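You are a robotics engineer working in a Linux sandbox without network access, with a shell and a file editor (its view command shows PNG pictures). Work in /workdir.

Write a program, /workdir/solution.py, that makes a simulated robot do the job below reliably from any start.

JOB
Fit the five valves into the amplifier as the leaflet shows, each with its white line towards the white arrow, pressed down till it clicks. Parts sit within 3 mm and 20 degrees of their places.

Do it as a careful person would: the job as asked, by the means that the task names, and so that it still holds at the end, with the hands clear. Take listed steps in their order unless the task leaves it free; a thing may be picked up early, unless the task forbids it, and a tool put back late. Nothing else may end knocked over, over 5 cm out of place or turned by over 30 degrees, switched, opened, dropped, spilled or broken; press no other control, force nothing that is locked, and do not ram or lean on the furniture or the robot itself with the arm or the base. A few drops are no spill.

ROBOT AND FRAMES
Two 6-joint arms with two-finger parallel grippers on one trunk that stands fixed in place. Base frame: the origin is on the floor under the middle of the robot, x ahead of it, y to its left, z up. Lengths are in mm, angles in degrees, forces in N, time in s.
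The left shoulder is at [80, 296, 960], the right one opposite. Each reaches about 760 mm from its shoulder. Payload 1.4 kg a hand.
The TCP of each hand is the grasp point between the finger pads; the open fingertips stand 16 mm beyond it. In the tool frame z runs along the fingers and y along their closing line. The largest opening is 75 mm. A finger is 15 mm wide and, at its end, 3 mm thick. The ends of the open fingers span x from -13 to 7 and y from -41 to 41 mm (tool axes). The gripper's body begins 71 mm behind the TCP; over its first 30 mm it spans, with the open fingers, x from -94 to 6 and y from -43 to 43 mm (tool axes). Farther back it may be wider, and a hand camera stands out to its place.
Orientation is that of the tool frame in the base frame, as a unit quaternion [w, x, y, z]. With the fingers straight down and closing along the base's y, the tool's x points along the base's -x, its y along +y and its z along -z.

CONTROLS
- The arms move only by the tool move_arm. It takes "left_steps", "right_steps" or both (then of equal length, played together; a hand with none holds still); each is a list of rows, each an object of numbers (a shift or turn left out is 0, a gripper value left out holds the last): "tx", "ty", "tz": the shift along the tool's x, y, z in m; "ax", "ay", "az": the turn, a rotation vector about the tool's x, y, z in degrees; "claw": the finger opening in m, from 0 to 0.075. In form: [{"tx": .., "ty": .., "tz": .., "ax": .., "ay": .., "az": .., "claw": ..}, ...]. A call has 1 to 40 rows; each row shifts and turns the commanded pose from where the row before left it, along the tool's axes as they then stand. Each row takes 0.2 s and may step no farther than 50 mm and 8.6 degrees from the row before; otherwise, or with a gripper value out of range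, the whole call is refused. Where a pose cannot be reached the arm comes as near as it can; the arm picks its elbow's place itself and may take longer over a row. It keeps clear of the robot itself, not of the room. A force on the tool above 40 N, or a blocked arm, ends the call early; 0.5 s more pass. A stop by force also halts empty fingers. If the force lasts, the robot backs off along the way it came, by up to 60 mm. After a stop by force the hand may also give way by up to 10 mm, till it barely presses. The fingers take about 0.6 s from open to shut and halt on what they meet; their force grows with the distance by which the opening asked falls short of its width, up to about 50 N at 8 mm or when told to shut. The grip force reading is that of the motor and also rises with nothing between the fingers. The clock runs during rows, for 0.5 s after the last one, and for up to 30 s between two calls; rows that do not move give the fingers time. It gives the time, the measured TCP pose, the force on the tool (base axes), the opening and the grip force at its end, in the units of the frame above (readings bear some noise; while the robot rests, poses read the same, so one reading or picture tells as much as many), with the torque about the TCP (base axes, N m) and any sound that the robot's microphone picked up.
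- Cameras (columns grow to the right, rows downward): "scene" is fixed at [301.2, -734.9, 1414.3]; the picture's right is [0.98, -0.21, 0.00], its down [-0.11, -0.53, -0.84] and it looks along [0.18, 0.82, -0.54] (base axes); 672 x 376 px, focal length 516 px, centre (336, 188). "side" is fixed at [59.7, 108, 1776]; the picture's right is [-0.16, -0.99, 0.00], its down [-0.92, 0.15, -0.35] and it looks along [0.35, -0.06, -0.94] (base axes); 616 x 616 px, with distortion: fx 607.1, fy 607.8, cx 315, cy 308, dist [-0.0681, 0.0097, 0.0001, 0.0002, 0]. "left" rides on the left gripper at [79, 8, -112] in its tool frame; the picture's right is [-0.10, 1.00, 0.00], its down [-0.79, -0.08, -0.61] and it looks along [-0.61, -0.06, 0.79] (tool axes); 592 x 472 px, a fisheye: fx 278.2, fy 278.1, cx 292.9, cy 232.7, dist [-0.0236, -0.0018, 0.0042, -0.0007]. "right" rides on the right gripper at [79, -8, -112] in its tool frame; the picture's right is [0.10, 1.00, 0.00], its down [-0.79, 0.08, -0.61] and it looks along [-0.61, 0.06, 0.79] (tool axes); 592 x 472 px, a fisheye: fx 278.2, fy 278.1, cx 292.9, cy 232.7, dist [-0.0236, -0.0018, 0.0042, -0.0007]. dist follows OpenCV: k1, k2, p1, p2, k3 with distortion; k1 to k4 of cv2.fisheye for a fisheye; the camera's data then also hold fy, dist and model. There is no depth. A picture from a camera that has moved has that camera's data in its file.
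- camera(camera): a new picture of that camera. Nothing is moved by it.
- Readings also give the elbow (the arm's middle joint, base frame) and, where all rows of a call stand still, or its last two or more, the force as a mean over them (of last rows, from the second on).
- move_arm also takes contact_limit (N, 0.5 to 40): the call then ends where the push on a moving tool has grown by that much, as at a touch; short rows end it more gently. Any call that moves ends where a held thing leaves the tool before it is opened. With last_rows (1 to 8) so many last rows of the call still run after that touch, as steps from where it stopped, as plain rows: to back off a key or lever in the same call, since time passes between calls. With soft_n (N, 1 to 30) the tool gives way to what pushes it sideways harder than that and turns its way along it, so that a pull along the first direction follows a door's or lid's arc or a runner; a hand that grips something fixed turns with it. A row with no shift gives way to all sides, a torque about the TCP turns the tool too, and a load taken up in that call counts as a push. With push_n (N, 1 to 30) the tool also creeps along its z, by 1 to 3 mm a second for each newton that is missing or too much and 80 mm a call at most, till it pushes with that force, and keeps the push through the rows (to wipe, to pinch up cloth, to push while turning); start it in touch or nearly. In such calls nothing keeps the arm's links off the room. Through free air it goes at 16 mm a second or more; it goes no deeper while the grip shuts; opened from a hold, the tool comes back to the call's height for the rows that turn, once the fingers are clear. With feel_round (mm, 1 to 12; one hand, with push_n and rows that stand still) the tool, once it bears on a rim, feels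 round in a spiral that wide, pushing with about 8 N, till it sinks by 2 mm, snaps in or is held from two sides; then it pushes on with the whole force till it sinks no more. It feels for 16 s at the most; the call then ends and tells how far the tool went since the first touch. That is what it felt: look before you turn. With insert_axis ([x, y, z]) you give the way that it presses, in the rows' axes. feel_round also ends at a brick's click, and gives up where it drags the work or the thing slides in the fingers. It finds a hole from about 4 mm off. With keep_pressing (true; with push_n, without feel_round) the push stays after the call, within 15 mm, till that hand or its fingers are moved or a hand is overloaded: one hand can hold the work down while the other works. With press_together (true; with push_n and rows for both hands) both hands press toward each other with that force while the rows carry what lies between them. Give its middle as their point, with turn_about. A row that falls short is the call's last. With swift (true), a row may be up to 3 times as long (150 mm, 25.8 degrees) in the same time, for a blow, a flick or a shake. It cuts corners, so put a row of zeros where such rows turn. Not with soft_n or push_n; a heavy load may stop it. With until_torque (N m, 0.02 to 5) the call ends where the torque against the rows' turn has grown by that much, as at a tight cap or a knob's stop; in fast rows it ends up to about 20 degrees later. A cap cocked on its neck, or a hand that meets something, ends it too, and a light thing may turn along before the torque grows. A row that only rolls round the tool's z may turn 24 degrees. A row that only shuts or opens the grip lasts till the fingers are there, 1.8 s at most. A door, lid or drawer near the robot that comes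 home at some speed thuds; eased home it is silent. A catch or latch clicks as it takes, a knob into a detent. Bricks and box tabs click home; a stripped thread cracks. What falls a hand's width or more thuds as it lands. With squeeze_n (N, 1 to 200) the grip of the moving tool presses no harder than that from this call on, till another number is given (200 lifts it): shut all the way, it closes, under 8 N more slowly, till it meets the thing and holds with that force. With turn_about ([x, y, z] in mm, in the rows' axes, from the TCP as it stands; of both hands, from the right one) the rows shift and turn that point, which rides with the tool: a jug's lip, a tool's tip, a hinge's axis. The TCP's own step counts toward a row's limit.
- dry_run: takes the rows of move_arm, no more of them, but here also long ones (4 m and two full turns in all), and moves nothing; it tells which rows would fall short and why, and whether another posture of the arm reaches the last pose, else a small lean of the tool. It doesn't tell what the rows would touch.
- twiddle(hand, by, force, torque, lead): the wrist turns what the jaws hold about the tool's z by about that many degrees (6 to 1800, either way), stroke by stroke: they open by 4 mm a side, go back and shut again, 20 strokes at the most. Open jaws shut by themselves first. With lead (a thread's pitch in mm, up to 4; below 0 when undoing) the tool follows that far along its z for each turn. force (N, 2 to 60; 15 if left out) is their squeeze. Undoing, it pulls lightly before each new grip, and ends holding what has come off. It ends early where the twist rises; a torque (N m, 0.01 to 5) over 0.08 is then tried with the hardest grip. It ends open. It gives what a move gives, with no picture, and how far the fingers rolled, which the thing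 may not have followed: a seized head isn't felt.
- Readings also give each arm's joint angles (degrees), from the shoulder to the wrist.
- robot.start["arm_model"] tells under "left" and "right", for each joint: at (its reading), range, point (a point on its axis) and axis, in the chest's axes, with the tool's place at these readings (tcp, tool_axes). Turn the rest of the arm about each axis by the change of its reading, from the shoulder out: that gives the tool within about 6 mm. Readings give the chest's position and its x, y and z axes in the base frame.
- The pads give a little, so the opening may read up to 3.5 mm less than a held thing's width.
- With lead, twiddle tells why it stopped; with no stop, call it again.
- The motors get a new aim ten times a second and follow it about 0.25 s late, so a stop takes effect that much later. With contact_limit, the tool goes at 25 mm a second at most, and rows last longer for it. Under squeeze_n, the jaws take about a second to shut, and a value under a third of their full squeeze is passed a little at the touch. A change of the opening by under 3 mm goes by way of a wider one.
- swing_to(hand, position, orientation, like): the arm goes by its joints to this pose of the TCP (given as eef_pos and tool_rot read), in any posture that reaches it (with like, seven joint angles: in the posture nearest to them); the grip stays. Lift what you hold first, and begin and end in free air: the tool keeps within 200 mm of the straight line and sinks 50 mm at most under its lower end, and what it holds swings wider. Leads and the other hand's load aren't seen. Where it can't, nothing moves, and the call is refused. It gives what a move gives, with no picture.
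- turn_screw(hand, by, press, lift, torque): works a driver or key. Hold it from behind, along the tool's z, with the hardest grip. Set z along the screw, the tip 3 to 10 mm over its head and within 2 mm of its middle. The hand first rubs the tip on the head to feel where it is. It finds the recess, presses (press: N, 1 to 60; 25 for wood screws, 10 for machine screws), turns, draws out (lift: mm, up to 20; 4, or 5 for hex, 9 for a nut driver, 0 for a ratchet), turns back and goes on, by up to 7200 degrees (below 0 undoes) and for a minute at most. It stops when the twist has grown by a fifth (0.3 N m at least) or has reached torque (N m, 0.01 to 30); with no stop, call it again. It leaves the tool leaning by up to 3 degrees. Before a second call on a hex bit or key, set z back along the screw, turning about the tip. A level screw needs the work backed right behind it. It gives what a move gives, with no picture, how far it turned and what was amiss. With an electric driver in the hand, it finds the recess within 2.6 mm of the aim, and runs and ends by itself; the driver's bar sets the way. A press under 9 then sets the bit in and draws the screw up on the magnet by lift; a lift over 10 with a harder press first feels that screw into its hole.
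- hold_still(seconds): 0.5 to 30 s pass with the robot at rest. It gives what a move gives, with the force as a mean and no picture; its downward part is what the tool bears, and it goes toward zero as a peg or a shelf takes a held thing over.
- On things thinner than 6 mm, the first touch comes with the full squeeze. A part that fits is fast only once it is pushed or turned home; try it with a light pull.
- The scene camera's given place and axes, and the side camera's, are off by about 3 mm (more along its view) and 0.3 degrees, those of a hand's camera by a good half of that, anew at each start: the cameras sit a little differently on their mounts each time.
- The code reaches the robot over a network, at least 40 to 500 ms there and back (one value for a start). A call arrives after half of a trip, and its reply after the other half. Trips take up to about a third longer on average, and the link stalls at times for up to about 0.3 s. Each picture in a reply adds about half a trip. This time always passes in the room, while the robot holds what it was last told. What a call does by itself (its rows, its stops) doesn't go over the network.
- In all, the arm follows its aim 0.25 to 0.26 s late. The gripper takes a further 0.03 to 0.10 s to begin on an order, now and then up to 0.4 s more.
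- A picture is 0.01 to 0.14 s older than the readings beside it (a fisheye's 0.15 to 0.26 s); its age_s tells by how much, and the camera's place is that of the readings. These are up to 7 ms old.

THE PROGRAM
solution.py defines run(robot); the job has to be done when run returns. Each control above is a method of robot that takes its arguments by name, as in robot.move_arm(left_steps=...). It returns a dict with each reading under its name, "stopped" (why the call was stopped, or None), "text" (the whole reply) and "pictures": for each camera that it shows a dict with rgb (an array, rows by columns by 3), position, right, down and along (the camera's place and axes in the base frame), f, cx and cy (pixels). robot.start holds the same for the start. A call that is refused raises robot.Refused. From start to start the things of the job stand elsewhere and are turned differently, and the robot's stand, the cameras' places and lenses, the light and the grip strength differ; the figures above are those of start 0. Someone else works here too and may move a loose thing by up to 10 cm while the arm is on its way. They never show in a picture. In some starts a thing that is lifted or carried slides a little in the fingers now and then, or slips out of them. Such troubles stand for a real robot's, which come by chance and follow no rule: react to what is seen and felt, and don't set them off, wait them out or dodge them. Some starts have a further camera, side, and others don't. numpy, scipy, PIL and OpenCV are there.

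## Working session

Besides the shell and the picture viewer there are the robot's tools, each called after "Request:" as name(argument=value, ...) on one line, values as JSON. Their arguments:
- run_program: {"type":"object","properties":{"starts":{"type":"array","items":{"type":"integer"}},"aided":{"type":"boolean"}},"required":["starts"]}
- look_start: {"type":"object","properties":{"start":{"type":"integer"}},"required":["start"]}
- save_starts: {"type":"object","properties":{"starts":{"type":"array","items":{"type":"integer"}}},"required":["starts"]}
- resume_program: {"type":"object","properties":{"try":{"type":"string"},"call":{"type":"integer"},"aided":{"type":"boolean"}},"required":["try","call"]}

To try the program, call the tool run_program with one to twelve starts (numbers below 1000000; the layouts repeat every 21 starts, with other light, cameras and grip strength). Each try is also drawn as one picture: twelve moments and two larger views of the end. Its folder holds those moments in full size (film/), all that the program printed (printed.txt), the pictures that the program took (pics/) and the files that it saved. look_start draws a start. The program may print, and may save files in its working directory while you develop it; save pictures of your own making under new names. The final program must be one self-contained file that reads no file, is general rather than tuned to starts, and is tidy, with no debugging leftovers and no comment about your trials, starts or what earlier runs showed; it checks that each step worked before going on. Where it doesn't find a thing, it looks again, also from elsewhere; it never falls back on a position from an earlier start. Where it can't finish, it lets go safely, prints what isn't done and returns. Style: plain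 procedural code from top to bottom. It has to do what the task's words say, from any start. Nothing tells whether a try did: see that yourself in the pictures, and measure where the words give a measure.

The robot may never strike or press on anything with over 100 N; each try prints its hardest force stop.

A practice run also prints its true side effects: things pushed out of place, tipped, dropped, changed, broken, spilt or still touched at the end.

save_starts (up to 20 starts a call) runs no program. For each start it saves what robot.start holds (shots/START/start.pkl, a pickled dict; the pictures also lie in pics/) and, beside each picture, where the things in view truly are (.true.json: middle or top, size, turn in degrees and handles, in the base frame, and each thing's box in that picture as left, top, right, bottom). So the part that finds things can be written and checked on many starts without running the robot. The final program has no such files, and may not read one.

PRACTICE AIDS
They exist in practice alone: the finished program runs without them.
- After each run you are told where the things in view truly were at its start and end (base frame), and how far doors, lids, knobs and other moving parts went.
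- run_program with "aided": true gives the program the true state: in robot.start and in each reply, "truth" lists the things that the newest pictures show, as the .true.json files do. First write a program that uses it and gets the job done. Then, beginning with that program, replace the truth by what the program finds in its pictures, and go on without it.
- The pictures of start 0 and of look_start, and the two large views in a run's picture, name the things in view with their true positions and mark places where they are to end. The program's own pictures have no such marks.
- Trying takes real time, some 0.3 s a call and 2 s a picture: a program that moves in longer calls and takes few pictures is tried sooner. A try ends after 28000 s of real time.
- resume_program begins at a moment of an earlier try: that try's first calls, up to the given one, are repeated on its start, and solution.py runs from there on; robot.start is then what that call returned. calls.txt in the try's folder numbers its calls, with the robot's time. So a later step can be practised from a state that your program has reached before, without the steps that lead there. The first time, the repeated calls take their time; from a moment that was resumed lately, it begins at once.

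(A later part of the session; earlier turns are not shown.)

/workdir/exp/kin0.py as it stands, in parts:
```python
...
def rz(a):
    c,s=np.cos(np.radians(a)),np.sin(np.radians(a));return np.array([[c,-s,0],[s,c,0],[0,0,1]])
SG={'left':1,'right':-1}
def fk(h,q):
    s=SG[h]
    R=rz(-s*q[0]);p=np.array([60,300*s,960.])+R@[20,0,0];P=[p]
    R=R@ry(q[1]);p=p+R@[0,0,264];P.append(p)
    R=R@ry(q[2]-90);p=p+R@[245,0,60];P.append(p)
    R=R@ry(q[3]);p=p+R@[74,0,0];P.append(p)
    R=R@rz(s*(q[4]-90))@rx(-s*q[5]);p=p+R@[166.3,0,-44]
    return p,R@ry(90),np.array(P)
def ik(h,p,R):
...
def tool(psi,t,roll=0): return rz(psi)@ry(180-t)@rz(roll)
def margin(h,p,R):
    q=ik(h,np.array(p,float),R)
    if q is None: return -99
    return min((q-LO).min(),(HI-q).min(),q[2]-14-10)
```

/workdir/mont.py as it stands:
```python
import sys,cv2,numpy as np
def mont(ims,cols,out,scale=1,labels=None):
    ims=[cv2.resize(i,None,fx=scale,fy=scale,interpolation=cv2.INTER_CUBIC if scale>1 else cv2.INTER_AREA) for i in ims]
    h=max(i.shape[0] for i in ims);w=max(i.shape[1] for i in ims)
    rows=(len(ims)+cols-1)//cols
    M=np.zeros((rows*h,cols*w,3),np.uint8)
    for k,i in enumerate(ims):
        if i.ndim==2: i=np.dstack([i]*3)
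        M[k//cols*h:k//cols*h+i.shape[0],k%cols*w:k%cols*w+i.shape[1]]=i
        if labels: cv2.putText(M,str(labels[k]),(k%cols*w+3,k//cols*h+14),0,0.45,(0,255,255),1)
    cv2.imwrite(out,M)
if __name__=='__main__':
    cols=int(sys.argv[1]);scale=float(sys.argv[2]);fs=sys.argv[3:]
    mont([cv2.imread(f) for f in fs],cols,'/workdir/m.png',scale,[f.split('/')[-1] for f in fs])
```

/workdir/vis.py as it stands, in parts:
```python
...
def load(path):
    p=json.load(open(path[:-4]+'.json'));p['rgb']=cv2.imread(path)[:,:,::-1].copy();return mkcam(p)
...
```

View /workdir/m.png

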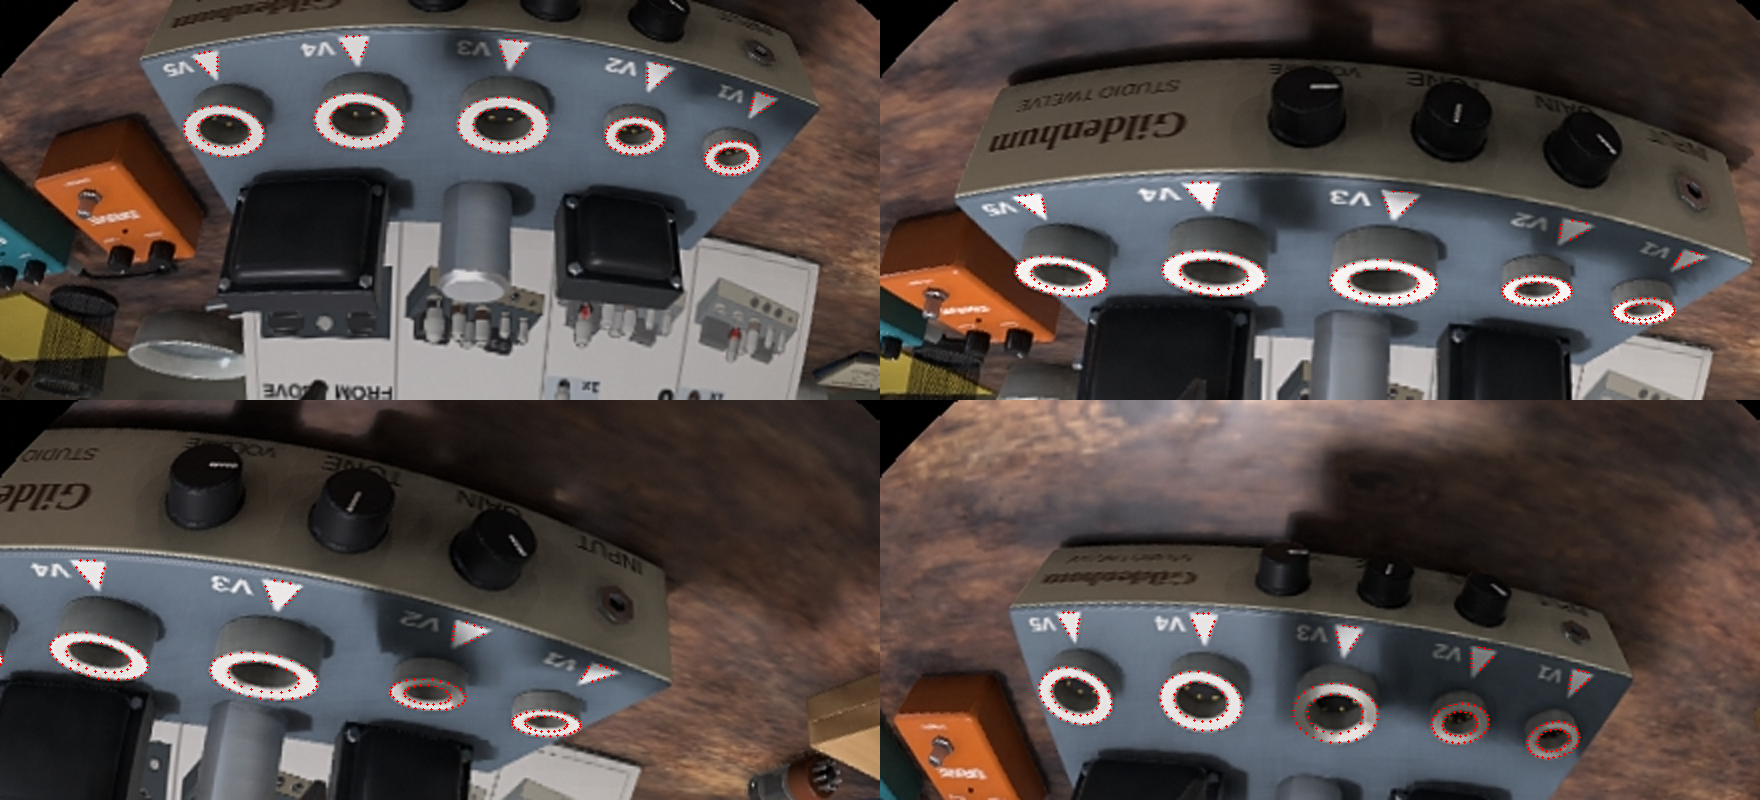

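```bash
cd /workdir; cat > exp/base.py <<'E'
import time
np.set_printoptions(precision=1,suppress=True,linewidth=170)
def pose(r,h):
    w,x,y,z=r[h+'_tool_rot'];return np.array(r[h+'_eef_pos']),Rot.from_quat([x,y,z,w]).as_matrix()
def rows(p0,R0,p1,R1,mm=30,deg=6):
    rv=Rot.from_matrix(R0.T@R1).as_rotvec();n=int(max(1,np.ceil(np.linalg.norm(p1-p0)/mm),np.ceil(np.degrees(np.linalg.norm(rv))/deg)))
    out=[];R=R0
    for i in range(n):
        t=R.T@(p1-p0)/n/1000;a=np.degrees(rv)/n
        out.append(dict(tx=t[0],ty=t[1],tz=t[2],ax=a[0],ay=a[1],az=a[2]));R=R@Rot.from_rotvec(rv/n).as_matrix()
    return out
LOG=[];S={};CMD={};TRUTH={}
def init(robot):
    S['robot']=robot;keep(robot.start)
    for h in SG: CMD[h]=pose(robot.start,h)
def keep(r,tag=''):
    S['r']=r;r['tag']=tag;r['cmd']=dict(CMD);LOG.append(r)
    for t in r.get('truth') or []:
        if isinstance(t,dict): TRUTH[t['name']]=t
    return r
def show(tag,h,p1,R1):
    r=S['r'];p,R=pose(r,h)
    print(tag,h[0],'t',r['time_s'],'err',p-p1,np.degrees(Rot.from_matrix(R@R1.T).as_rotvec()),'F',r[h+'_ft_force'],'w',r[h+'_gripper_width'],r['stopped'] or '')
def go(h,p1,R1,mm=30,tail=0,tag='go',**k):
    p1=np.array(p1,float);p,R=CMD[h];CMD[h]=(p1,R1)
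    keep(S['robot'].move_arm(**{h+'_steps':rows(p,R,p1,R1,mm)+[{}]*tail},**k),tag)
    if tag: show(tag,h,p1,R1)
def fix(h,p1,R1,g=1,tag='fix'):
    p,R=pose(S['r'],h);pc,Rc=CMD[h]
    go(h,pc+g*(p1-p),Rot.from_rotvec(g*Rot.from_matrix(R1@R.T).as_rotvec()).as_matrix()@Rc,tag='');
    if tag: show(tag,h,p1,R1)
def swing(h,p1,R1,tag='swing'):
    x,y,z,w=Rot.from_matrix(R1).as_quat();CMD[h]=(np.array(p1,float),R1)
    keep(S['robot'].swing_to(hand=h,position=[float(v) for v in p1],orientation=[w,x,y,z]),tag)
    if tag: show(tag,h,p1,R1)
def snap(c,tag=''):
    return keep(S['robot'].camera(camera=c),tag)
def dump(): pickle.dump(LOG,open('log.pkl','wb'))
E
cat > exp/e2.py <<'E'
def run(robot):
    init(robot);h='right';t0=time.time()
    go(h,(400,-130,1000),tool(0,20),tail=2);snap(h);snap('scene')
    A=np.array(TRUTH['valve amplifier']['centre'])*[1,1,0]
    for off,psi,t in [((-40,0,900),20,45),((-30,90,880),30,50),((-30,-90,900),-10,45),((-60,0,930),0,30),((-40,0,900),-20,55)]:
        p=A+off;R=tool(psi,t)
        if margin(h,p,R)<0: continue
        go(h,p,R);snap(h)
        for i in range(3): fix(h,p,R)
        snap(h)
    p=A+(-40,0,900);R=tool(15,45);swing(h,p,R);snap(h)
    for d in [(2,0,0),(2,0,0),(-2,0,0),(-2,0,0),(0,2,0),(0,2,0),(0,-2,0),(0,-2,0),(0,0,-5),(0,0,-5),(0,0,5),(0,0,5)]:
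        p=p+d;go(h,p,R,tag=str(d));snap(h)
    for d in [(2,0,0),(0,2,0),(0,0,-10)]:
        p=p+d;swing(h,p,R)
    print(S['r']['text'][-400:],time.time()-t0)
    dump()
E
cat exp/kin0.py exp/base.py exp/e2.py > solution.py
```

```text
(no output)
```

Request:
run_program(starts=[1,3,6,7], aided=true)

```text
start 1: the program crashed; ended at 5 s after 5 calls; force stops 0; side effects: none; picture: runs/004_start1/film.png
truly, at the start (base frame, mm): small preamp valve middle [387.0, 138.0, 809.0], turned -65.0 degrees; small preamp valve middle [386.0, 248.0, 809.0], turned -120.0 degrees; brown based power valve middle [333.0, 313.0, 803.0], turned 63.0 degrees; brown based power valve middle [317.0, 138.0, 803.0], turned 95.0 degrees; tall rectifier valve middle [565.0, 172.0, 814.0], turned -140.0 degrees; drive pedal footswitch middle [594.0, -315.0, 806.0], slid to -0.0 (shut 0.0, open 2.0); echo pedal footswitch middle [594.0, -435.0, 806.0], slid to -0.0 (shut 0.0, open 2.0); drive pedal middle [630.0, -315.0, 778.0], turned -90.0 degrees; valve amplifier middle [550.0, -100.0, 815.0], turned -90.0 degrees; drive gain knob middle [666.0, -298.0, 803.0], turned to 135.0 degrees (shut 0.0, open 270.0); drive tone knob middle [666.0, -332.0, 803.0], turned to 135.0 degrees (shut 0.0, open 270.0); valve rack middle [431.0, 196.0, 774.0], turned -90.0 degrees; echo pedal middle [630.0, -435.0, 778.0], turned -90.0 degrees; echo time knob middle [666.0, -418.0, 803.0], turned to 135.0 degrees (shut 0.0, open 270.0); echo mix knob middle [666.0, -452.0, 803.0], turned to 135.0 degrees (shut 0.0, open 270.0); patch lead plug middle [699.0, -331.0, 778.0], turned -90.0 degrees
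truly, at the end (base frame, mm): small preamp valve middle [387.0, 138.0, 809.0], turned -65.0 degrees; small preamp valve middle [386.0, 248.0, 809.0], turned -120.0 degrees; brown based power valve middle [333.0, 313.0, 803.0], turned 63.0 degrees; brown based power valve middle [317.0, 138.0, 803.0], turned 95.0 degrees; tall rectifier valve middle [565.0, 172.0, 814.0], turned -140.0 degrees; valve amplifier middle [550.0, -100.0, 815.0], turned -90.0 degrees; drive pedal footswitch middle [594.0, -315.0, 806.0], slid to -0.0 (shut 0.0, open 2.0); drive gain knob middle [666.0, -298.0, 803.0], turned to 135.0 degrees (shut 0.0, open 270.0); drive pedal middle [630.0, -315.0, 778.0], turned -90.0 degrees; amplifier leaflet middle [775.0, -40.0, 893.0], turned -90.0 degrees; valve rack middle [431.0, 196.0, 774.0], turned -90.0 degrees; drive tone knob middle [666.0, -332.0, 803.0], turned to 135.0 degrees (shut 0.0, open 270.0); patch lead plug middle [699.0, -331.0, 778.0], turned -90.0 degrees; echo pedal footswitch middle [594.0, -435.0, 806.0], slid to -0.0 (shut 0.0, open 2.0); echo time knob middle [666.0, -418.0, 803.0], turned to 135.0 degrees (shut 0.0, open 270.0); echo pedal middle [630.0, -435.0, 778.0], turned -90.0 degrees
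truly, parts that move: drive pedal footswitch slides from 0 (shut) to 2 (open) mm: -0 at the start, -0 to -0 on the way, -0 at the end; echo pedal footswitch slides from 0 (shut) to 2 (open) mm: -0 at the start, -0 to -0 on the way, -0 at the end; drive gain knob turns from 0 (shut) to 270 (open) degrees: 135 at the start, 135 to 135 on the way, 135 at the end; drive tone knob turns from 0 (shut) to 270 (open) degrees: 135 at the start, 135 to 135 on the way, 135 at the end; echo time knob turns from 0 (shut) to 270 (open) degrees: 135 at the start, 135 to 135 on the way, 135 at the end; echo mix knob turns from 0 (shut) to 270 (open) degrees: 135 at the start, 135 to 135 on the way, 135 at the end
go r t 2.5 err [ -0.4   1.6 -11. ] [-0.   1.8  0.8] F [0.6, -1.0, -2.0] w 74.9 
go r t 4.8 err [-6.7 -2.2  2.8] [-0.5  1.6 -1.4] F [-0.2, 0.5, 2.1] w 74.9 
Traceback (most recent call last):
  File "solution.py", line 84, in run
    for i in range(3): fix(h,p,R)
                       ~~~^^^^^^^
  File "solution.py", line 66, in fix
    p,R=pose(S['r'],h);pc,Rc=CMD[h]
        ~~~~^^^^^^^^^^
  File "solution.py", line 41, in pose
    w,x,y,z=r[h+'_tool_rot'];return np.array(r[h+'_eef_pos']),Rot.from_quat([x,y,z,w]).as_matrix()
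            ~^^^^^^^^^^^^^^^
KeyError: 'right_tool_rot'

start 3: the program crashed; ended at 6 s after 5 calls; force stops 0; side effects: none; picture: runs/004_start3/film.png
truly, at the start (base frame, mm): small preamp valve middle [543.0, 177.0, 809.0], turned -58.0 degrees; small preamp valve middle [529.0, 287.0, 809.0], turned -113.0 degrees; brown based power valve middle [661.0, 334.0, 803.0], turned -7.0 degrees; brown based power valve middle [422.0, 190.0, 803.0], turned -114.0 degrees; tall rectifier valve middle [469.0, 311.0, 814.0], turned -15.0 degrees; valve rack middle [581.0, 241.0, 774.0], turned -83.0 degrees; computer mouse middle [247.0, 643.0, 783.0], turned 8.0 degrees; forward arrow key middle [115.0, 614.0, 769.0], slid to -0.0 (shut 0.0, open 2.0); mouse button middle [235.0, 666.0, 794.0], slid to -0.0 (shut 0.0, open 1.0); down arrow key middle [97.0, 613.0, 769.0], slid to -0.0 (shut 0.0, open 2.0); second shift key middle [107.0, 632.0, 770.0], slid to -0.0 (shut 0.0, open 2.0); scroll wheel middle [247.0, 679.0, 786.0], turned to 0.0 degrees (shut 0.0, open 360.0)
truly, at the end (base frame, mm): small preamp valve middle [543.0, 177.0, 809.0], turned -58.0 degrees; small preamp valve middle [529.0, 287.0, 809.0], turned -113.0 degrees; brown based power valve middle [661.0, 334.0, 803.0], turned -7.0 degrees; brown based power valve middle [422.0, 190.0, 803.0], turned -114.0 degrees; tall rectifier valve middle [469.0, 311.0, 814.0], turned -15.0 degrees; valve amplifier middle [650.0, -100.0, 815.0], turned -90.0 degrees; drive pedal footswitch middle [694.0, -315.0, 806.0], slid to -0.0 (shut 0.0, open 2.0); drive gain knob middle [766.0, -298.0, 803.0], turned to 135.0 degrees (shut 0.0, open 270.0); drive pedal middle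 [730.0, -315.0, 778.0], turned -90.0 degrees; amplifier leaflet middle [875.0, -40.0, 893.0], turned -90.0 degrees; drive tone knob middle [766.0, -332.0, 803.0], turned to 135.0 degrees (shut 0.0, open 270.0); patch lead plug middle [799.0, -331.0, 778.0], turned -90.0 degrees; valve rack middle [581.0, 241.0, 774.0], turned -83.0 degrees; echo time knob middle [766.0, -418.0, 803.0], turned to 135.0 degrees (shut 0.0, open 270.0); echo pedal middle [730.0, -435.0, 778.0], turned -90.0 degrees; patch lead plug middle [799.0, -419.0, 778.0], turned -90.0 degrees
truly, parts that move: forward arrow key slides from 0 (shut) to 2 (open) mm: -0 at the start, -0 to -0 on the way, -0 at the end; mouse button slides from 0 (shut) to 1 (open) mm: -0 at the start, -0 to -0 on the way, -0 at the end; down arrow key slides from 0 (shut) to 2 (open) mm: -0 at the start, -0 to -0 on the way, -0 at the end; second shift key slides from 0 (shut) to 2 (open) mm: -0 at the start, -0 to -0 on the way, -0 at the end; scroll wheel turns from 0 (shut) to 360 (open) degrees: 0 at the start, 0 to 0 on the way, 0 at the end; drive pedal footswitch slides from 0 (shut) to 2 (open) mm: -0 at the start, -0 to -0 on the way, -0 at the end; drive gain knob turns from 0 (shut) to 270 (open) degrees: 135 at the start, 135 to 135 on the way, 135 at the end; back arrow key slides from 0 (shut) to 2 (open) mm: -0 at the start, -0 to -0 on the way, -0 at the end
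go r t 2.3 err [-0.4  1.5 -5.2] [ 0.2  1.5 -0.3] F [5.5, 3.6, 2.1] w 75.1 
go r t 5.7 err [-11.1  -3.9  -2. ] [-0.9  2.1 -1.5] F [-8.8, -3.6, -1.6] w 75.1 
Traceback (most recent call last):
  File "solution.py", line 84, in run
    for i in range(3): fix(h,p,R)
                       ~~~^^^^^^^
  File "solution.py", line 66, in fix
    p,R=pose(S['r'],h);pc,Rc=CMD[h]
        ~~~~^^^^^^^^^^
  File "solution.py", line 41, in pose
    w,x,y,z=r[h+'_tool_rot'];return np.array(r[h+'_eef_pos']),Rot.from_quat([x,y,z,w]).as_matrix()
            ~^^^^^^^^^^^^^^^
KeyError: 'right_tool_rot'

start 6: the program crashed; ended at 5 s after 5 calls; force stops 0; side effects: none; picture: runs/004_start6/film.png
truly, at the start (base frame, mm): small preamp valve middle [398.0, 205.0, 809.0], turned -69.0 degrees; small preamp valve middle [405.0, 315.0, 809.0], turned -124.0 degrees; brown based power valve middle [447.0, 374.0, 803.0], turned -111.0 degrees; brown based power valve middle [434.0, 82.0, 776.0], turned 178.0 degrees; tall rectifier valve middle [553.0, 310.0, 814.0], turned -152.0 degrees; valve rack middle [446.0, 260.0, 774.0], turned -94.0 degrees; valve amplifier middle [600.0, -50.0, 815.0], turned -90.0 degrees; memory stick middle [645.0, 435.0, 764.0], turned 70.0 degrees
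truly, at the end (base frame, mm): small preamp valve middle [398.0, 205.0, 809.0], turned -69.0 degrees; small preamp valve middle [405.0, 315.0, 809.0], turned -124.0 degrees; brown based power valve middle [447.0, 374.0, 803.0], turned -111.0 degrees; brown based power valve middle [434.0, 82.0, 776.0], turned 178.0 degrees; tall rectifier valve middle [553.0, 310.0, 814.0], turned -152.0 degrees; valve amplifier middle [600.0, -50.0, 815.0], turned -90.0 degrees; drive pedal footswitch middle [644.0, -265.0, 806.0], slid to -0.0 (shut 0.0, open 2.0); drive gain knob middle [716.0, -248.0, 803.0], turned to 135.0 degrees (shut 0.0, open 270.0); drive pedal middle [680.0, -265.0, 778.0], turned -90.0 degrees; amplifier leaflet middle [825.0, 10.0, 893.0], turned -90.0 degrees; drive tone knob middle [716.0, -282.0, 803.0], turned to 135.0 degrees (shut 0.0, open 270.0); valve rack middle [446.0, 260.0, 774.0], turned -94.0 degrees; patch lead plug middle [749.0, -281.0, 778.0], turned -90.0 degrees; echo pedal footswitch middle [644.0, -385.0, 806.0], slid to -0.0 (shut 0.0, open 2.0); echo time knob middle [716.0, -368.0, 803.0], turned to 135.0 degrees (shut 0.0, open 270.0); echo pedal middle [680.0, -385.0, 778.0], turned -90.0 degrees
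truly, parts that move: drive pedal footswitch slides from 0 (shut) to 2 (open) mm: -0 at the start, -0 to -0 on the way, -0 at the end; drive gain knob turns from 0 (shut) to 270 (open) degrees: 135 at the start, 135 to 135 on the way, 135 at the end; drive tone knob turns from 0 (shut) to 270 (open) degrees: 135 at the start, 135 to 135 on the way, 135 at the end; echo pedal footswitch slides from 0 (shut) to 2 (open) mm: -0 at the start, -0 to -0 on the way, -0 at the end; echo time knob turns from 0 (shut) to 270 (open) degrees: 135 at the start, 135 to 135 on the way, 135 at the end
go r t 2.2 err [-2.1  0.6 -5.6] [ 0.1  1.4 -0.3] F [4.7, 3.5, 2.2] w 75.1 
go r t 4.7 err [-12.1  -6.8  -6. ] [-1.1  2.8 -1.4] F [-5.7, -3.0, -0.6] w 75.1 
Traceback (most recent call last):
  File "solution.py", line 84, in run
    for i in range(3): fix(h,p,R)
                       ~~~^^^^^^^
  File "solution.py", line 66, in fix
    p,R=pose(S['r'],h);pc,Rc=CMD[h]
        ~~~~^^^^^^^^^^
  File "solution.py", line 41, in pose
    w,x,y,z=r[h+'_tool_rot'];return np.array(r[h+'_eef_pos']),Rot.from_quat([x,y,z,w]).as_matrix()
            ~^^^^^^^^^^^^^^^
KeyError: 'right_tool_rot'

start 7: the program crashed; ended at 6 s after 5 calls; force stops 0; side effects: none; picture: runs/004_start7/film.png
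truly, at the start (base frame, mm): small preamp valve middle [397.0, 117.0, 809.0], turned -65.0 degrees; small preamp valve middle [397.0, 227.0, 809.0], turned -120.0 degrees; brown based power valve middle [326.0, 117.0, 803.0], turned -40.0 degrees; brown based power valve middle [388.0, 305.0, 803.0], turned 160.0 degrees; tall rectifier valve middle [563.0, 195.0, 814.0], turned -19.0 degrees; valve rack middle [442.0, 175.0, 774.0], turned -90.0 degrees; valve amplifier middle [550.0, -150.0, 815.0], turned -90.0 degrees; memory stick middle [595.0, 335.0, 764.0], turned 70.0 degrees; computer mouse middle [147.0, 593.0, 783.0], turned 8.0 degrees; mouse button middle [135.0, 616.0, 794.0], slid to -0.0 (shut 0.0, open 1.0); scroll wheel middle [147.0, 629.0, 786.0], turned to 0.0 degrees (shut 0.0, open 360.0)
truly, at the end (base frame, mm): small preamp valve middle [397.0, 117.0, 809.0], turned -65.0 degrees; small preamp valve middle [397.0, 227.0, 809.0], turned -120.0 degrees; brown based power valve middle [326.0, 117.0, 803.0], turned -40.0 degrees; brown based power valve middle [388.0, 305.0, 803.0], turned 160.0 degrees; tall rectifier valve middle [563.0, 195.0, 814.0], turned -19.0 degrees; valve amplifier middle [550.0, -150.0, 815.0], turned -90.0 degrees; drive pedal footswitch middle [594.0, -365.0, 806.0], slid to -0.0 (shut 0.0, open 2.0); amplifier leaflet middle [775.0, -90.0, 893.0], turned -90.0 degrees; drive gain knob middle [666.0, -348.0, 803.0], turned to 135.0 degrees (shut 0.0, open 270.0); drive pedal middle [630.0, -365.0, 778.0], turned -90.0 degrees; valve rack middle [442.0, 175.0, 774.0], turned -90.0 degrees; drive tone knob middle [666.0, -382.0, 803.0], turned to 135.0 degrees (shut 0.0, open 270.0); patch lead plug middle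 [699.0, -381.0, 778.0], turned -90.0 degrees; echo pedal footswitch middle [594.0, -485.0, 806.0], slid to -0.0 (shut 0.0, open 2.0); echo time knob middle [666.0, -468.0, 803.0], turned to 135.0 degrees (shut 0.0, open 270.0); echo pedal middle [630.0, -485.0, 778.0], turned -90.0 degrees
truly, parts that move: mouse button slides from 0 (shut) to 1 (open) mm: -0 at the start, -0 to -0 on the way, -0 at the end; scroll wheel turns from 0 (shut) to 360 (open) degrees: 0 at the start, 0 to 0 on the way, 0 at the end; drive pedal footswitch slides from 0 (shut) to 2 (open) mm: -0 at the start, -0 to -0 on the way, -0 at the end; drive gain knob turns from 0 (shut) to 270 (open) degrees: 135 at the start, 135 to 135 on the way, 135 at the end; drive tone knob turns from 0 (shut) to 270 (open) degrees: 135 at the start, 135 to 135 on the way, 135 at the end; echo pedal footswitch slides from 0 (shut) to 2 (open) mm: -0 at the start, -0 to -0 on the way, -0 at the end; echo time knob turns from 0 (shut) to 270 (open) degrees: 135 at the start, 135 to 135 on the way, 135 at the end
go r t 2.4 err [-0.8  2.4 -4.7] [ 0.   1.4 -0.2] F [4.8, 2.8, 2.0] w 75.1 
go r t 5.2 err [-4.9 -2.7  3.2] [-0.5  1.8 -1.9] F [0.1, 0.9, 2.0] w 75.1 
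Traceback (most recent call last):
  File "solution.py", line 84, in run
    for i in range(3): fix(h,p,R)
                       ~~~^^^^^^^
  File "solution.py", line 66, in fix
    p,R=pose(S['r'],h);pc,Rc=CMD[h]
        ~~~~^^^^^^^^^^
  File "solution.py", line 41, in pose
    w,x,y,z=r[h+'_tool_rot'];return np.array(r[h+'_eef_pos']),Rot.from_quat([x,y,z,w]).as_matrix()
            ~^^^^^^^^^^^^^^^
KeyError: 'right_tool_rot'
```

```bash
ls /workdir/runs
```

```text
003_start0
004_start1
004_start3
004_start6
004_start7
```

```bash
cd /workdir; python3 - <<'E'
s=open('exp/base.py').read()
s=s.replace("    S['r']=r;r['tag']=tag;","    if 'left_eef_pos' in r: S['r']=r\n    else: r['last']={k:v for k,v in S['r'].items() if k not in('pictures','truth','text','last')}\n    r['tag']=tag;")
s=s.replace("import time\n","import time,builtins\n_F=open('log.txt','w')\ndef print(*a): builtins.print(*a,file=_F,flush=True)\n")
open('exp/base.py','w').write(s)
E
cat exp/kin0.py exp/base.py exp/e2.py > solution.py
```

```text
(no output)
```

Request:
run_program(starts=[3,6,7], aided=true)

```text
start 3: the program ran to its end; ended at 57 s after 62 calls; force stops 0; side effects: none; picture: runs/005_start3/film.png
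truly, at the start (base frame, mm): small preamp valve middle [543.0, 177.0, 809.0], turned -58.0 degrees; small preamp valve middle [529.0, 287.0, 809.0], turned -113.0 degrees; brown based power valve middle [661.0, 334.0, 803.0], turned -7.0 degrees; brown based power valve middle [422.0, 190.0, 803.0], turned -114.0 degrees; tall rectifier valve middle [469.0, 311.0, 814.0], turned -15.0 degrees; valve rack middle [581.0, 241.0, 774.0], turned -83.0 degrees; computer mouse middle [247.0, 643.0, 783.0], turned 8.0 degrees; forward arrow key middle [115.0, 614.0, 769.0], slid to -0.0 (shut 0.0, open 2.0); mouse button middle [235.0, 666.0, 794.0], slid to -0.0 (shut 0.0, open 1.0); down arrow key middle [97.0, 613.0, 769.0], slid to -0.0 (shut 0.0, open 2.0); second shift key middle [107.0, 632.0, 770.0], slid to -0.0 (shut 0.0, open 2.0); scroll wheel middle [247.0, 679.0, 786.0], turned to 0.0 degrees (shut 0.0, open 360.0)
truly, at the end (base frame, mm): small preamp valve middle [543.0, 177.0, 809.0], turned -58.0 degrees; small preamp valve middle [529.0, 287.0, 809.0], turned -113.0 degrees; brown based power valve middle [661.0, 334.0, 803.0], turned -7.0 degrees; brown based power valve middle [422.0, 190.0, 803.0], turned -114.0 degrees; tall rectifier valve middle [469.0, 311.0, 814.0], turned -15.0 degrees; valve amplifier middle [650.0, -100.0, 815.0], turned -90.0 degrees; drive pedal footswitch middle [694.0, -315.0, 806.0], slid to -0.0 (shut 0.0, open 2.0); drive gain knob middle [766.0, -298.0, 803.0], turned to 135.0 degrees (shut 0.0, open 270.0); drive pedal middle [730.0, -315.0, 778.0], turned -90.0 degrees; amplifier leaflet middle [875.0, -40.0, 893.0], turned -90.0 degrees; drive tone knob middle [766.0, -332.0, 803.0], turned to 135.0 degrees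 (shut 0.0, open 270.0); patch lead plug middle [799.0, -331.0, 778.0], turned -90.0 degrees; valve rack middle [581.0, 241.0, 774.0], turned -83.0 degrees; echo time knob middle [766.0, -418.0, 803.0], turned to 135.0 degrees (shut 0.0, open 270.0); echo pedal middle [730.0, -435.0, 778.0], turned -90.0 degrees; patch lead plug middle [799.0, -419.0, 778.0], turned -90.0 degrees
truly, parts that move: forward arrow key slides from 0 (shut) to 2 (open) mm: -0 at the start, -0 to -0 on the way, -0 at the end; mouse button slides from 0 (shut) to 1 (open) mm: -0 at the start, -0 to -0 on the way, -0 at the end; down arrow key slides from 0 (shut) to 2 (open) mm: -0 at the start, -0 to -0 on the way, -0 at the end; second shift key slides from 0 (shut) to 2 (open) mm: -0 at the start, -0 to -0 on the way, -0 at the end; scroll wheel turns from 0 (shut) to 360 (open) degrees: 0 at the start, 0 to 0 on the way, 0 at the end; drive pedal footswitch slides from 0 (shut) to 2 (open) mm: -0 at the start, -0 to -0 on the way, -0 at the end; drive gain knob turns from 0 (shut) to 270 (open) degrees: 135 at the start, 135 to 135 on the way, 135 at the end; back arrow key slides from 0 (shut) to 2 (open) mm: -0 at the start, -0 to -0 on the way, -0 at the end

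start 6: the program ran to its end; ended at 43 s after 62 calls; force stops 0; side effects: none; picture: runs/005_start6/film.png
truly, at the start (base frame, mm): small preamp valve middle [398.0, 205.0, 809.0], turned -69.0 degrees; small preamp valve middle [405.0, 315.0, 809.0], turned -124.0 degrees; brown based power valve middle [447.0, 374.0, 803.0], turned -111.0 degrees; brown based power valve middle [434.0, 82.0, 776.0], turned 178.0 degrees; tall rectifier valve middle [553.0, 310.0, 814.0], turned -152.0 degrees; valve rack middle [446.0, 260.0, 774.0], turned -94.0 degrees; valve amplifier middle [600.0, -50.0, 815.0], turned -90.0 degrees; memory stick middle [645.0, 435.0, 764.0], turned 70.0 degrees
truly, at the end (base frame, mm): small preamp valve middle [398.0, 205.0, 809.0], turned -69.0 degrees; small preamp valve middle [405.0, 315.0, 809.0], turned -124.0 degrees; brown based power valve middle [447.0, 374.0, 803.0], turned -111.0 degrees; brown based power valve middle [434.0, 82.0, 776.0], turned 178.0 degrees; tall rectifier valve middle [553.0, 310.0, 814.0], turned -152.0 degrees; valve amplifier middle [600.0, -50.0, 815.0], turned -90.0 degrees; drive pedal footswitch middle [644.0, -265.0, 806.0], slid to -0.0 (shut 0.0, open 2.0); drive gain knob middle [716.0, -248.0, 803.0], turned to 135.0 degrees (shut 0.0, open 270.0); drive pedal middle [680.0, -265.0, 778.0], turned -90.0 degrees; amplifier leaflet middle [825.0, 10.0, 893.0], turned -90.0 degrees; drive tone knob middle [716.0, -282.0, 803.0], turned to 135.0 degrees (shut 0.0, open 270.0); valve rack middle [446.0, 260.0, 774.0], turned -94.0 degrees; patch lead plug middle [749.0, -281.0, 778.0], turned -90.0 degrees; echo pedal footswitch middle [644.0, -385.0, 806.0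], slid to -0.0 (shut 0.0, open 2.0); echo time knob middle [716.0, -368.0, 803.0], turned to 135.0 degrees (shut 0.0, open 270.0); echo pedal middle [680.0, -385.0, 778.0], turned -90.0 degrees
truly, parts that move: drive pedal footswitch slides from 0 (shut) to 2 (open) mm: -0 at the start, -0 to -0 on the way, -0 at the end; drive gain knob turns from 0 (shut) to 270 (open) degrees: 135 at the start, 135 to 135 on the way, 135 at the end; drive tone knob turns from 0 (shut) to 270 (open) degrees: 135 at the start, 135 to 135 on the way, 135 at the end; echo pedal footswitch slides from 0 (shut) to 2 (open) mm: -0 at the start, -0 to -0 on the way, -0 at the end; echo time knob turns from 0 (shut) to 270 (open) degrees: 135 at the start, 135 to 135 on the way, 135 at the end; top pedestal drawer slides from 0 (shut) to 455 (open) mm: 0 at the start, 0 to 0 on the way, 0 at the end

start 7: the program ran to its end; ended at 54 s after 62 calls; force stops 0; side effects: none; picture: runs/005_start7/film.png
truly, at the start (base frame, mm): small preamp valve middle [397.0, 117.0, 809.0], turned -65.0 degrees; small preamp valve middle [397.0, 227.0, 809.0], turned -120.0 degrees; brown based power valve middle [326.0, 117.0, 803.0], turned -40.0 degrees; brown based power valve middle [388.0, 305.0, 803.0], turned 160.0 degrees; tall rectifier valve middle [563.0, 195.0, 814.0], turned -19.0 degrees; valve rack middle [442.0, 175.0, 774.0], turned -90.0 degrees; valve amplifier middle [550.0, -150.0, 815.0], turned -90.0 degrees; memory stick middle [595.0, 335.0, 764.0], turned 70.0 degrees; computer mouse middle [147.0, 593.0, 783.0], turned 8.0 degrees; mouse button middle [135.0, 616.0, 794.0], slid to -0.0 (shut 0.0, open 1.0); scroll wheel middle [147.0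, 629.0, 786.0], turned to 0.0 degrees (shut 0.0, open 360.0)
truly, at the end (base frame, mm): small preamp valve middle [397.0, 117.0, 809.0], turned -65.0 degrees; small preamp valve middle [397.0, 227.0, 809.0], turned -120.0 degrees; brown based power valve middle [326.0, 117.0, 803.0], turned -40.0 degrees; brown based power valve middle [388.0, 305.0, 803.0], turned 160.0 degrees; tall rectifier valve middle [563.0, 195.0, 814.0], turned -19.0 degrees; valve amplifier middle [550.0, -150.0, 815.0], turned -90.0 degrees; drive pedal footswitch middle [594.0, -365.0, 806.0], slid to -0.0 (shut 0.0, open 2.0); drive gain knob middle [666.0, -348.0, 803.0], turned to 135.0 degrees (shut 0.0, open 270.0); drive pedal middle [630.0, -365.0, 778.0], turned -90.0 degrees; amplifier leaflet middle [775.0, -90.0, 893.0], turned -90.0 degrees; drive tone knob middle [666.0, -382.0, 803.0], turned to 135.0 degrees (shut 0.0, open 270.0); valve rack middle [442.0, 175.0, 774.0], turned -90.0 degrees; patch lead plug middle [699.0, -381.0, 778.0], turned -90.0 degrees; echo pedal footswitch middle [594.0, -485.0, 806.0], slid to -0.0 (shut 0.0, open 2.0); echo time knob middle [666.0, -468.0, 803.0], turned to 135.0 degrees (shut 0.0, open 270.0); echo pedal middle [630.0, -485.0, 778.0], turned -90.0 degrees
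truly, parts that move: mouse button slides from 0 (shut) to 1 (open) mm: -0 at the start, -0 to -0 on the way, -0 at the end; scroll wheel turns from 0 (shut) to 360 (open) degrees: 0 at the start, 0 to 0 on the way, 0 at the end; drive pedal footswitch slides from 0 (shut) to 2 (open) mm: -0 at the start, -0 to -0 on the way, -0 at the end; drive gain knob turns from 0 (shut) to 270 (open) degrees: 135 at the start, 135 to 135 on the way, 135 at the end; drive tone knob turns from 0 (shut) to 270 (open) degrees: 135 at the start, 135 to 135 on the way, 135 at the end; echo pedal footswitch slides from 0 (shut) to 2 (open) mm: -0 at the start, -0 to -0 on the way, -0 at the end; echo time knob turns from 0 (shut) to 270 (open) degrees: 135 at the start, 135 to 135 on the way, 135 at the end; top pedestal drawer slides from 0 (shut) to 455 (open) mm: 0 at the start, 0 to 0 on the way, 0 at the end
```

```bash
cd /workdir/runs; ls; cat 005_start6/log.txt
```

```text
003_start0
004_start1
004_start3
004_start6
004_start7
005_start3
005_start6
005_start7
go r t 2.3 err [-2.3  0.9 -5.2] [-0.   1.6 -0.5] F [4.1, 3.2, 1.9] w 75.1 
go r t 4.7 err [-12.6  -6.9  -7.6] [-1.2  2.7 -1.4] F [-6.2, -3.2, -1.1] w 75.1 
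fix r t 5.7 err [ 6.9  3.8 12. ] [ 0.9 -2.1  0.3] F [-6.7, -2.4, 0.2] w 75.1 
fix r t 6.6 err [7.2 3.9 9.4] [ 0.8 -1.9  0.5] F [-3.4, -0.7, 0.4] w 75.1 
fix r t 7.4 err [4.2 2.4 2.8] [ 0.5 -1.1  0.4] F [-0.3, -0.2, 2.4] w 75.1 
go r t 9.1 err [-3.8 -5.1  6.9] [-0.1  0.8 -1.1] F [-6.2, -5.1, 0.0] w 75.1 
fix r t 10.1 err [-0.2 -1.5 -2.6] [-0.3  0.4 -0. ] F [-5.1, -4.6, 1.3] w 75.1 
fix r t 10.9 err [ 2.2  0.5 -0.3] [-0.  -0.4  0.2] F [-4.0, -4.5, 1.1] w 75.1 
fix r t 11.8 err [2.4 0.9 0.1] [ 0.2 -0.6  0.2] F [-0.1, -0.2, 0.8] w 75.1 
go r t 14.0 err [  5.4   6.4 -10.5] [ 0.1 -0.2  1.7] F [6.3, 3.1, -0.4] w 75.1 
fix r t 15.1 err [-0.9  1.5  1.6] [0.3 0.1 0.1] F [5.7, 3.3, -1.0] w 75.1 
fix r t 15.9 err [-2.4 -0.6  0.4] [-0.2  0.4 -0.3] F [5.0, 2.0, -0.2] w 75.1 
fix r t 16.7 err [-2.3 -0.8  0.4] [-0.2  0.4 -0.4] F [2.0, 2.2, -1.1] w 75.1 
go r t 18.4 err [11.5  1.  13. ] [ 0.9 -3.6 -0.1] F [-6.9, -4.6, -1.3] w 75.1 
fix r t 19.4 err [-5.3 -3.8  2. ] [-0.4  1.   0.1] F [-3.9, -4.5, -0.2] w 75.1 
fix r t 20.5 err [-8.1 -4.1 -7.6] [-1.   2.3  0.1] F [-8.9, -6.4, -1.8] w 75.1 
fix r t 21.3 err [-1.8  0.5 -2.2] [-0.   0.8  0.1] F [-7.9, -6.1, -1.1] w 75.1 
go r t 23.4 err [ -3.   -1.9 -13.7] [-1.   3.3  1.4] F [5.5, 4.2, -0.8] w 75.1 
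fix r t 24.4 err [ 2.3 -1.7 -2.1] [-0.4 -0.7 -0.7] F [7.5, 5.1, 0.0] w 75.1 
fix r t 25.3 err [ 3.9 -0.7  2.9] [ 0.1 -1.6 -1. ] F [5.4, 3.1, -2.2] w 75.1 
fix r t 26.1 err [ 2.6 -0.1  2.3] [ 0.2 -1.2 -0.7] F [4.7, 3.8, -1.7] w 75.1 
swing r t 27.3 err [  1.1 -11.1 -14.1] [-1.4  1.3 -5.2] F [7.3, 3.4, -0.8] w 75.1 
(2, 0, 0) r t 28.4 err [ -2.8  -4.  -14.3] [-1.   1.7 -0.8] F [2.8, 1.3, -1.1] w 75.1 
(2, 0, 0) r t 29.5 err [ -4.7  -4.2 -14.3] [-1.   1.8 -0.6] F [0.8, 1.1, -0.6] w 75.1 
(-2, 0, 0) r t 30.5 err [ -2.9  -3.6 -14.1] [-1.   1.7 -0.6] F [4.1, 2.1, -0.3] w 75.1 
(-2, 0, 0) r t 31.8 err [ -0.9  -3.4 -13.7] [-1.   1.7 -0.6] F [5.5, 3.7, 0.0] w 75.1 
(0, 2, 0) r t 32.9 err [ -0.8  -5.1 -13.5] [-0.9  1.6 -0.6] F [6.1, 2.3, -0.6] w 75.1 
(0, 2, 0) r t 33.9 err [ -1.   -6.8 -13.6] [-0.9  1.6 -0.6] F [2.2, 0.9, -1.9] w 75.1 
(0, -2, 0) r t 35.0 err [ -1.   -4.7 -13.4] [-0.9  1.6 -0.6] F [5.6, 1.7, -0.8] w 75.1 
(0, -2, 0) r t 36.0 err [ -1.5  -2.8 -14.2] [-1.   1.7 -0.6] F [7.6, 4.2, -0.6] w 75.1 
(0, 0, -5) r t 37.1 err [ -1.3  -3.1 -10.3] [-0.8  1.3 -0.6] F [6.5, 2.5, -0.4] w 75.1 
(0, 0, -5) r t 38.1 err [-1.5 -2.7 -8. ] [-0.7  1.2 -0.5] F [5.4, 3.2, 1.4] w 75.1 
(0, 0, 5) r t 39.2 err [ -1.   -2.6 -12.6] [-0.7  1.1 -0.5] F [2.8, 1.3, -1.5] w 75.1 
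(0, 0, 5) r t 40.3 err [ -1.   -2.6 -17.4] [-0.7  1.1 -0.5] F [1.4, -0.6, -3.6] w 75.1 
swing r t 41.4 err [ -2.7  -3.  -16.9] [-0.7  1.1 -0.5] F [-0.3, -0.8, -3.0] w 75.1 
swing r t 42.2 err [ -1.2  -3.3 -13.2] [-0.5  0.8 -0.5] F [-2.2, -0.8, -2.7] w 75.1 
swing r t 43.0 err [-1.4 -3.2 -3.5] [-0.5  0.9 -0.5] F [2.5, 0.9, 0.3] w 75.1 
ht_eef_pos: [560.6, -51.2, 886.5]
right_tool_rot: [0.372, -0.118, 0.92, 0.045]
right_ft_force: [2.5, 0.9, 0.3]
right_wrist_torque: [-0.06, 0.09, -0.04]
right_gripper_width: 75.1
right_gripper_force: 0.0
right_joint angles: [28.6, 38.9, 0.0, 82.1, 15.9, 99.9, 10.0]
right_elbow: [220.3, -209.0, 1165.1]
chest position: [0.0, -0.1, 960.0]
chest axes: [[1.0, 0.0, 0.0], [0.0, 1.0, 0.0], [0.0, 0.0, 1.0]] 52.83222794532776
```

```bash
cd /workdir
cat > t3.py <<'E'
from vis import *
import sys
np.set_printoptions(precision=2,suppress=True,linewidth=200,formatter={'float':lambda v:'%6.2f'%v})
L=pickle.load(open(sys.argv[1]+'/log.pkl','rb'));h='right';q0=None
for r in L:
    if h+'_eef_pos' not in r or not r['cmd']: continue
    w,x,y,z=r[h+'_tool_rot'];R=Rot.from_quat([x,y,z,w]).as_matrix()
    q=np.delete(r[h+'_joint angles'],2);qc=ik(h,*r['cmd'][h])
    p,R,P=fk(h,q)
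    ax=[np.array([0,0,1.])]+[rz(q[0])@[0,1,0]]*3
    F=np.array(r[h+'_ft_force']);T=np.array(r[h+'_wrist_torque'])
    tau=[]
    for j in range(6):
        d=np.zeros(6);d[j]=.01;p2,R2,_=fk(h,q+d);tau.append((F@(p2-p)/1000+T@Rot.from_matrix(R2@R.T).as_rotvec())/np.radians(.01))
    if q0 is not None: print('%-10s'%r['tag'],'dq',q-q0,'cmd-q',qc-q,'tau',np.array(tau))
    q0=q
E
python3 t3.py runs/005_start6 | cut -c1-170
```

```text
go         dq [  0.30  19.20   3.20 -47.70  -2.30 -20.10] cmd-q [ -0.14   0.65  -1.35  -2.44  -0.92  -1.29] tau [ -0.11   1.11   2.42   1.65   0.11  -0.03]
           dq [ -0.10   0.20  -2.20  -3.50  -1.00  -1.60] cmd-q [ -0.21   1.28  -0.52  -1.50  -0.90  -0.89] tau [  0.45   0.32   1.85   1.45  -0.08   0.03]
           dq [ -0.10   0.40   0.10  -0.20  -0.30  -0.20] cmd-q [ -0.12   1.32   0.09  -0.09  -0.49  -0.38] tau [  0.46  -0.06   0.71   0.58  -0.08   0.05]
           dq [  0.00   0.20   0.60   0.00   0.00   0.10] cmd-q [ -0.09   1.27   0.26   1.13  -0.22   0.04] tau [ -0.08  -1.36  -0.91  -0.35   0.09   0.01]
go         dq [  6.60   9.00  -9.90  -2.30  -1.10  -1.40] cmd-q [  0.10   1.53  -0.63  -1.61  -0.63  -0.87] tau [ -0.59   0.67   2.14   1.61   0.25  -0.04]
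           dq [  0.00   1.80  -0.70  -1.40  -0.60  -0.90] cmd-q [  0.21   1.24  -0.58  -1.83  -0.58  -0.83] tau [ -0.71  -0.12   1.34   1.17   0.25   0.02]
           dq [  0.00   0.00   0.00  -0.80  -0.10  -0.30] cmd-q [  0.32   1.04  -0.53  -1.31  -0.42  -0.46] tau [ -0.98  -0.07   1.18   1.03   0.30  -0.05]
           dq [  0.00   0.00   0.00  -0.10  -0.10   0.00] cmd-q [  0.38   0.71  -0.25  -0.80  -0.30  -0.14] tau [ -0.15  -0.32  -0.13   0.05   0.06   0.07]
go         dq [-11.70 -11.40  13.30   7.80  18.00  20.40] cmd-q [ -0.21  -1.88   0.33   2.07   1.06   1.26] tau [  0.65  -0.38  -1.93  -1.47  -0.39   0.17]
           dq [ -0.10  -2.00   0.10   2.60   0.90   1.50] cmd-q [ -0.33  -1.65   0.41   1.73   1.12   1.01] tau [  0.84   0.07  -1.50  -1.28  -0.46   0.18]
           dq [  0.00  -0.10   0.20   0.30   0.40   0.20] cmd-q [ -0.43  -1.40   0.44   0.93   0.92   0.55] tau [  0.29  -0.22  -1.43  -1.09  -0.23   0.10]
           dq [  0.00   0.00   0.00   0.00   0.10  -0.10] cmd-q [ -0.52  -1.22   0.49   0.11   0.59   0.35] tau [  0.85   0.36  -0.39  -0.47  -0.39   0.12]
go         dq [  7.20  13.00 -36.30  32.60  -7.30   1.30] cmd-q [  0.19   1.13  -0.39   2.97  -0.87   0.66] tau [ -0.51   0.78   2.01   1.93   0.24  -0.25]
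           dq [  0.00   0.50   0.00   4.30  -1.20   0.50] cmd-q [  0.39   1.88  -0.70   1.41  -0.60   0.69] tau [ -1.16   0.20   1.16   1.27   0.44  -0.23]
           dq [  0.10   1.00   0.00   0.50   0.00   0.20] cmd-q [  0.43   1.56  -1.20  -0.32  -0.32   0.67] tau [ -0.78   1.38   2.92   2.73   0.29  -0.36]
           dq [  0.10   0.20  -1.10  -0.90   0.00   0.00] cmd-q [  0.38   1.08  -0.62  -1.13   0.05   0.66] tau [ -0.90   0.95   2.44   2.44   0.30  -0.33]
go         dq [  5.70  -4.80  26.40 -31.80  26.80  12.90] cmd-q [  0.44  -1.50   1.06  -2.14   1.90   1.02] tau [  0.79   0.04  -1.42  -1.15  -0.54   0.16]
           dq [  0.40  -1.10   1.30  -3.20   2.80   1.00] cmd-q [  0.48  -1.73   0.61  -1.03   1.10   0.99] tau [  0.77  -0.43  -2.18  -1.57  -0.55   0.20]
           dq [  0.00  -0.40   0.00  -0.40   0.30   0.30] cmd-q [  0.53  -1.80   0.50   0.24  -0.15   0.70] tau [  0.20   0.81  -0.78  -0.91  -0.40   0.21]
           dq [  0.10  -0.10   0.00   0.30  -0.40   0.10] cmd-q [  0.41  -1.78   0.42   1.27  -1.04   0.32] tau [  0.71   0.52  -0.96  -0.98  -0.47   0.24]
swing      dq [ -7.60  -3.60   5.40  -3.90 -30.20 -27.80] cmd-q [  0.16  -1.75   0.67  -1.40  -3.79  -3.25] tau [ -0.08  -0.09  -1.87  -1.48  -0.06   0.10]
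(2, 0, 0)  dq [ -0.10   0.00   0.00  -0.40  -3.40  -2.90] cmd-q [  0.14  -1.36   0.02  -0.76  -0.47  -0.43] tau [ -0.11   0.39  -0.42  -0.46   0.03   0.06]
(2, 0, 0)  dq [  0.00   0.00   0.00   0.00  -0.10  -0.10] cmd-q [  0.03  -0.96  -0.64  -0.51  -0.45  -0.42] tau [  0.29   0.24  -0.11  -0.16  -0.08   0.08]
(-2, 0, 0) dq [  0.00   0.00   0.00   0.00   0.00   0.00] cmd-q [  0.14  -1.36   0.02  -0.76  -0.37  -0.33] tau [ -0.02  -0.12  -1.11  -0.85  -0.03   0.09]
(-2, 0, 0) dq [  0.10   0.00   0.00   0.00   0.00   0.00] cmd-q [  0.16  -1.75   0.67  -1.00  -0.29  -0.25] tau [  0.47  -0.39  -1.74  -1.26  -0.18   0.09]
(0, 2, 0)  dq [  0.00  -0.10   0.00  -0.10   0.00   0.00] cmd-q [  0.37  -1.43   0.30  -0.72  -0.14  -0.10] tau [ -0.38  -0.05  -1.47  -1.15   0.08   0.01]
(0, 2, 0)  dq [  0.00   0.00   0.00   0.00   0.00   0.10] cmd-q [  0.58  -1.21  -0.08  -0.54   0.01  -0.04] tau [ -0.13   0.87   0.07  -0.21   0.03   0.02]
(0, -2, 0) dq [  0.00   0.00   0.00   0.00   0.00   0.00] cmd-q [  0.37  -1.43   0.30  -0.72  -0.14  -0.20] tau [ -0.57   0.09  -1.22  -1.00   0.12   0.02]
(0, -2, 0) dq [  0.00   0.00   0.20  -0.10   0.00  -0.10] cmd-q [  0.16  -1.65   0.47  -0.80  -0.29  -0.25] tau [  0.17  -0.26  -2.15  -1.66  -0.11   0.12]
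(0, 0, -5) dq [  0.00  -0.10   0.60  -0.80   0.00   0.00] cmd-q [  0.16  -1.23   0.51  -0.97  -0.29  -0.25] tau [ -0.39  -0.23  -1.71  -1.29   0.07   0.04]
(0, 0, -5) dq [  0.00   0.00   0.70  -0.90   0.00   0.00] cmd-q [  0.16  -0.88   0.43  -1.03  -0.29  -0.25] tau [  0.22  -1.15  -2.21  -1.38  -0.07   0.08]
(0, 0, 5)  dq [  0.00   0.00   0.00  -0.10   0.00   0.00] cmd-q [  0.16  -1.23  -0.19   0.03  -0.29  -0.25] tau [ -0.09   0.58  -0.30  -0.42   0.00   0.06]
(0, 0, 5)  dq [  0.10   0.00   0.00   0.00   0.00   0.00] cmd-q [  0.06  -1.55  -0.83   1.00  -0.29  -0.25] tau [ -0.67   1.77   0.98   0.19   0.13   0.00]
swing      dq [ -0.10   0.00  -0.20   0.20   0.00   0.00] cmd-q [  0.04  -1.16  -1.28   1.04  -0.37  -0.33] tau [ -0.39   1.58   1.21   0.44   0.11   0.01]
swing      dq [  0.10   0.00  -0.70   0.30   0.00   0.00] cmd-q [  0.15  -0.93  -0.95   0.92  -0.22  -0.18] tau [  0.11   1.56   1.59   0.77  -0.05   0.04]
swing      dq [  0.00   0.00   0.10   0.00   0.00   0.00] cmd-q [  0.15  -0.28   0.22  -1.00  -0.22  -0.18] tau [ -0.21  -0.25  -0.74  -0.47   0.07   0.01]
```

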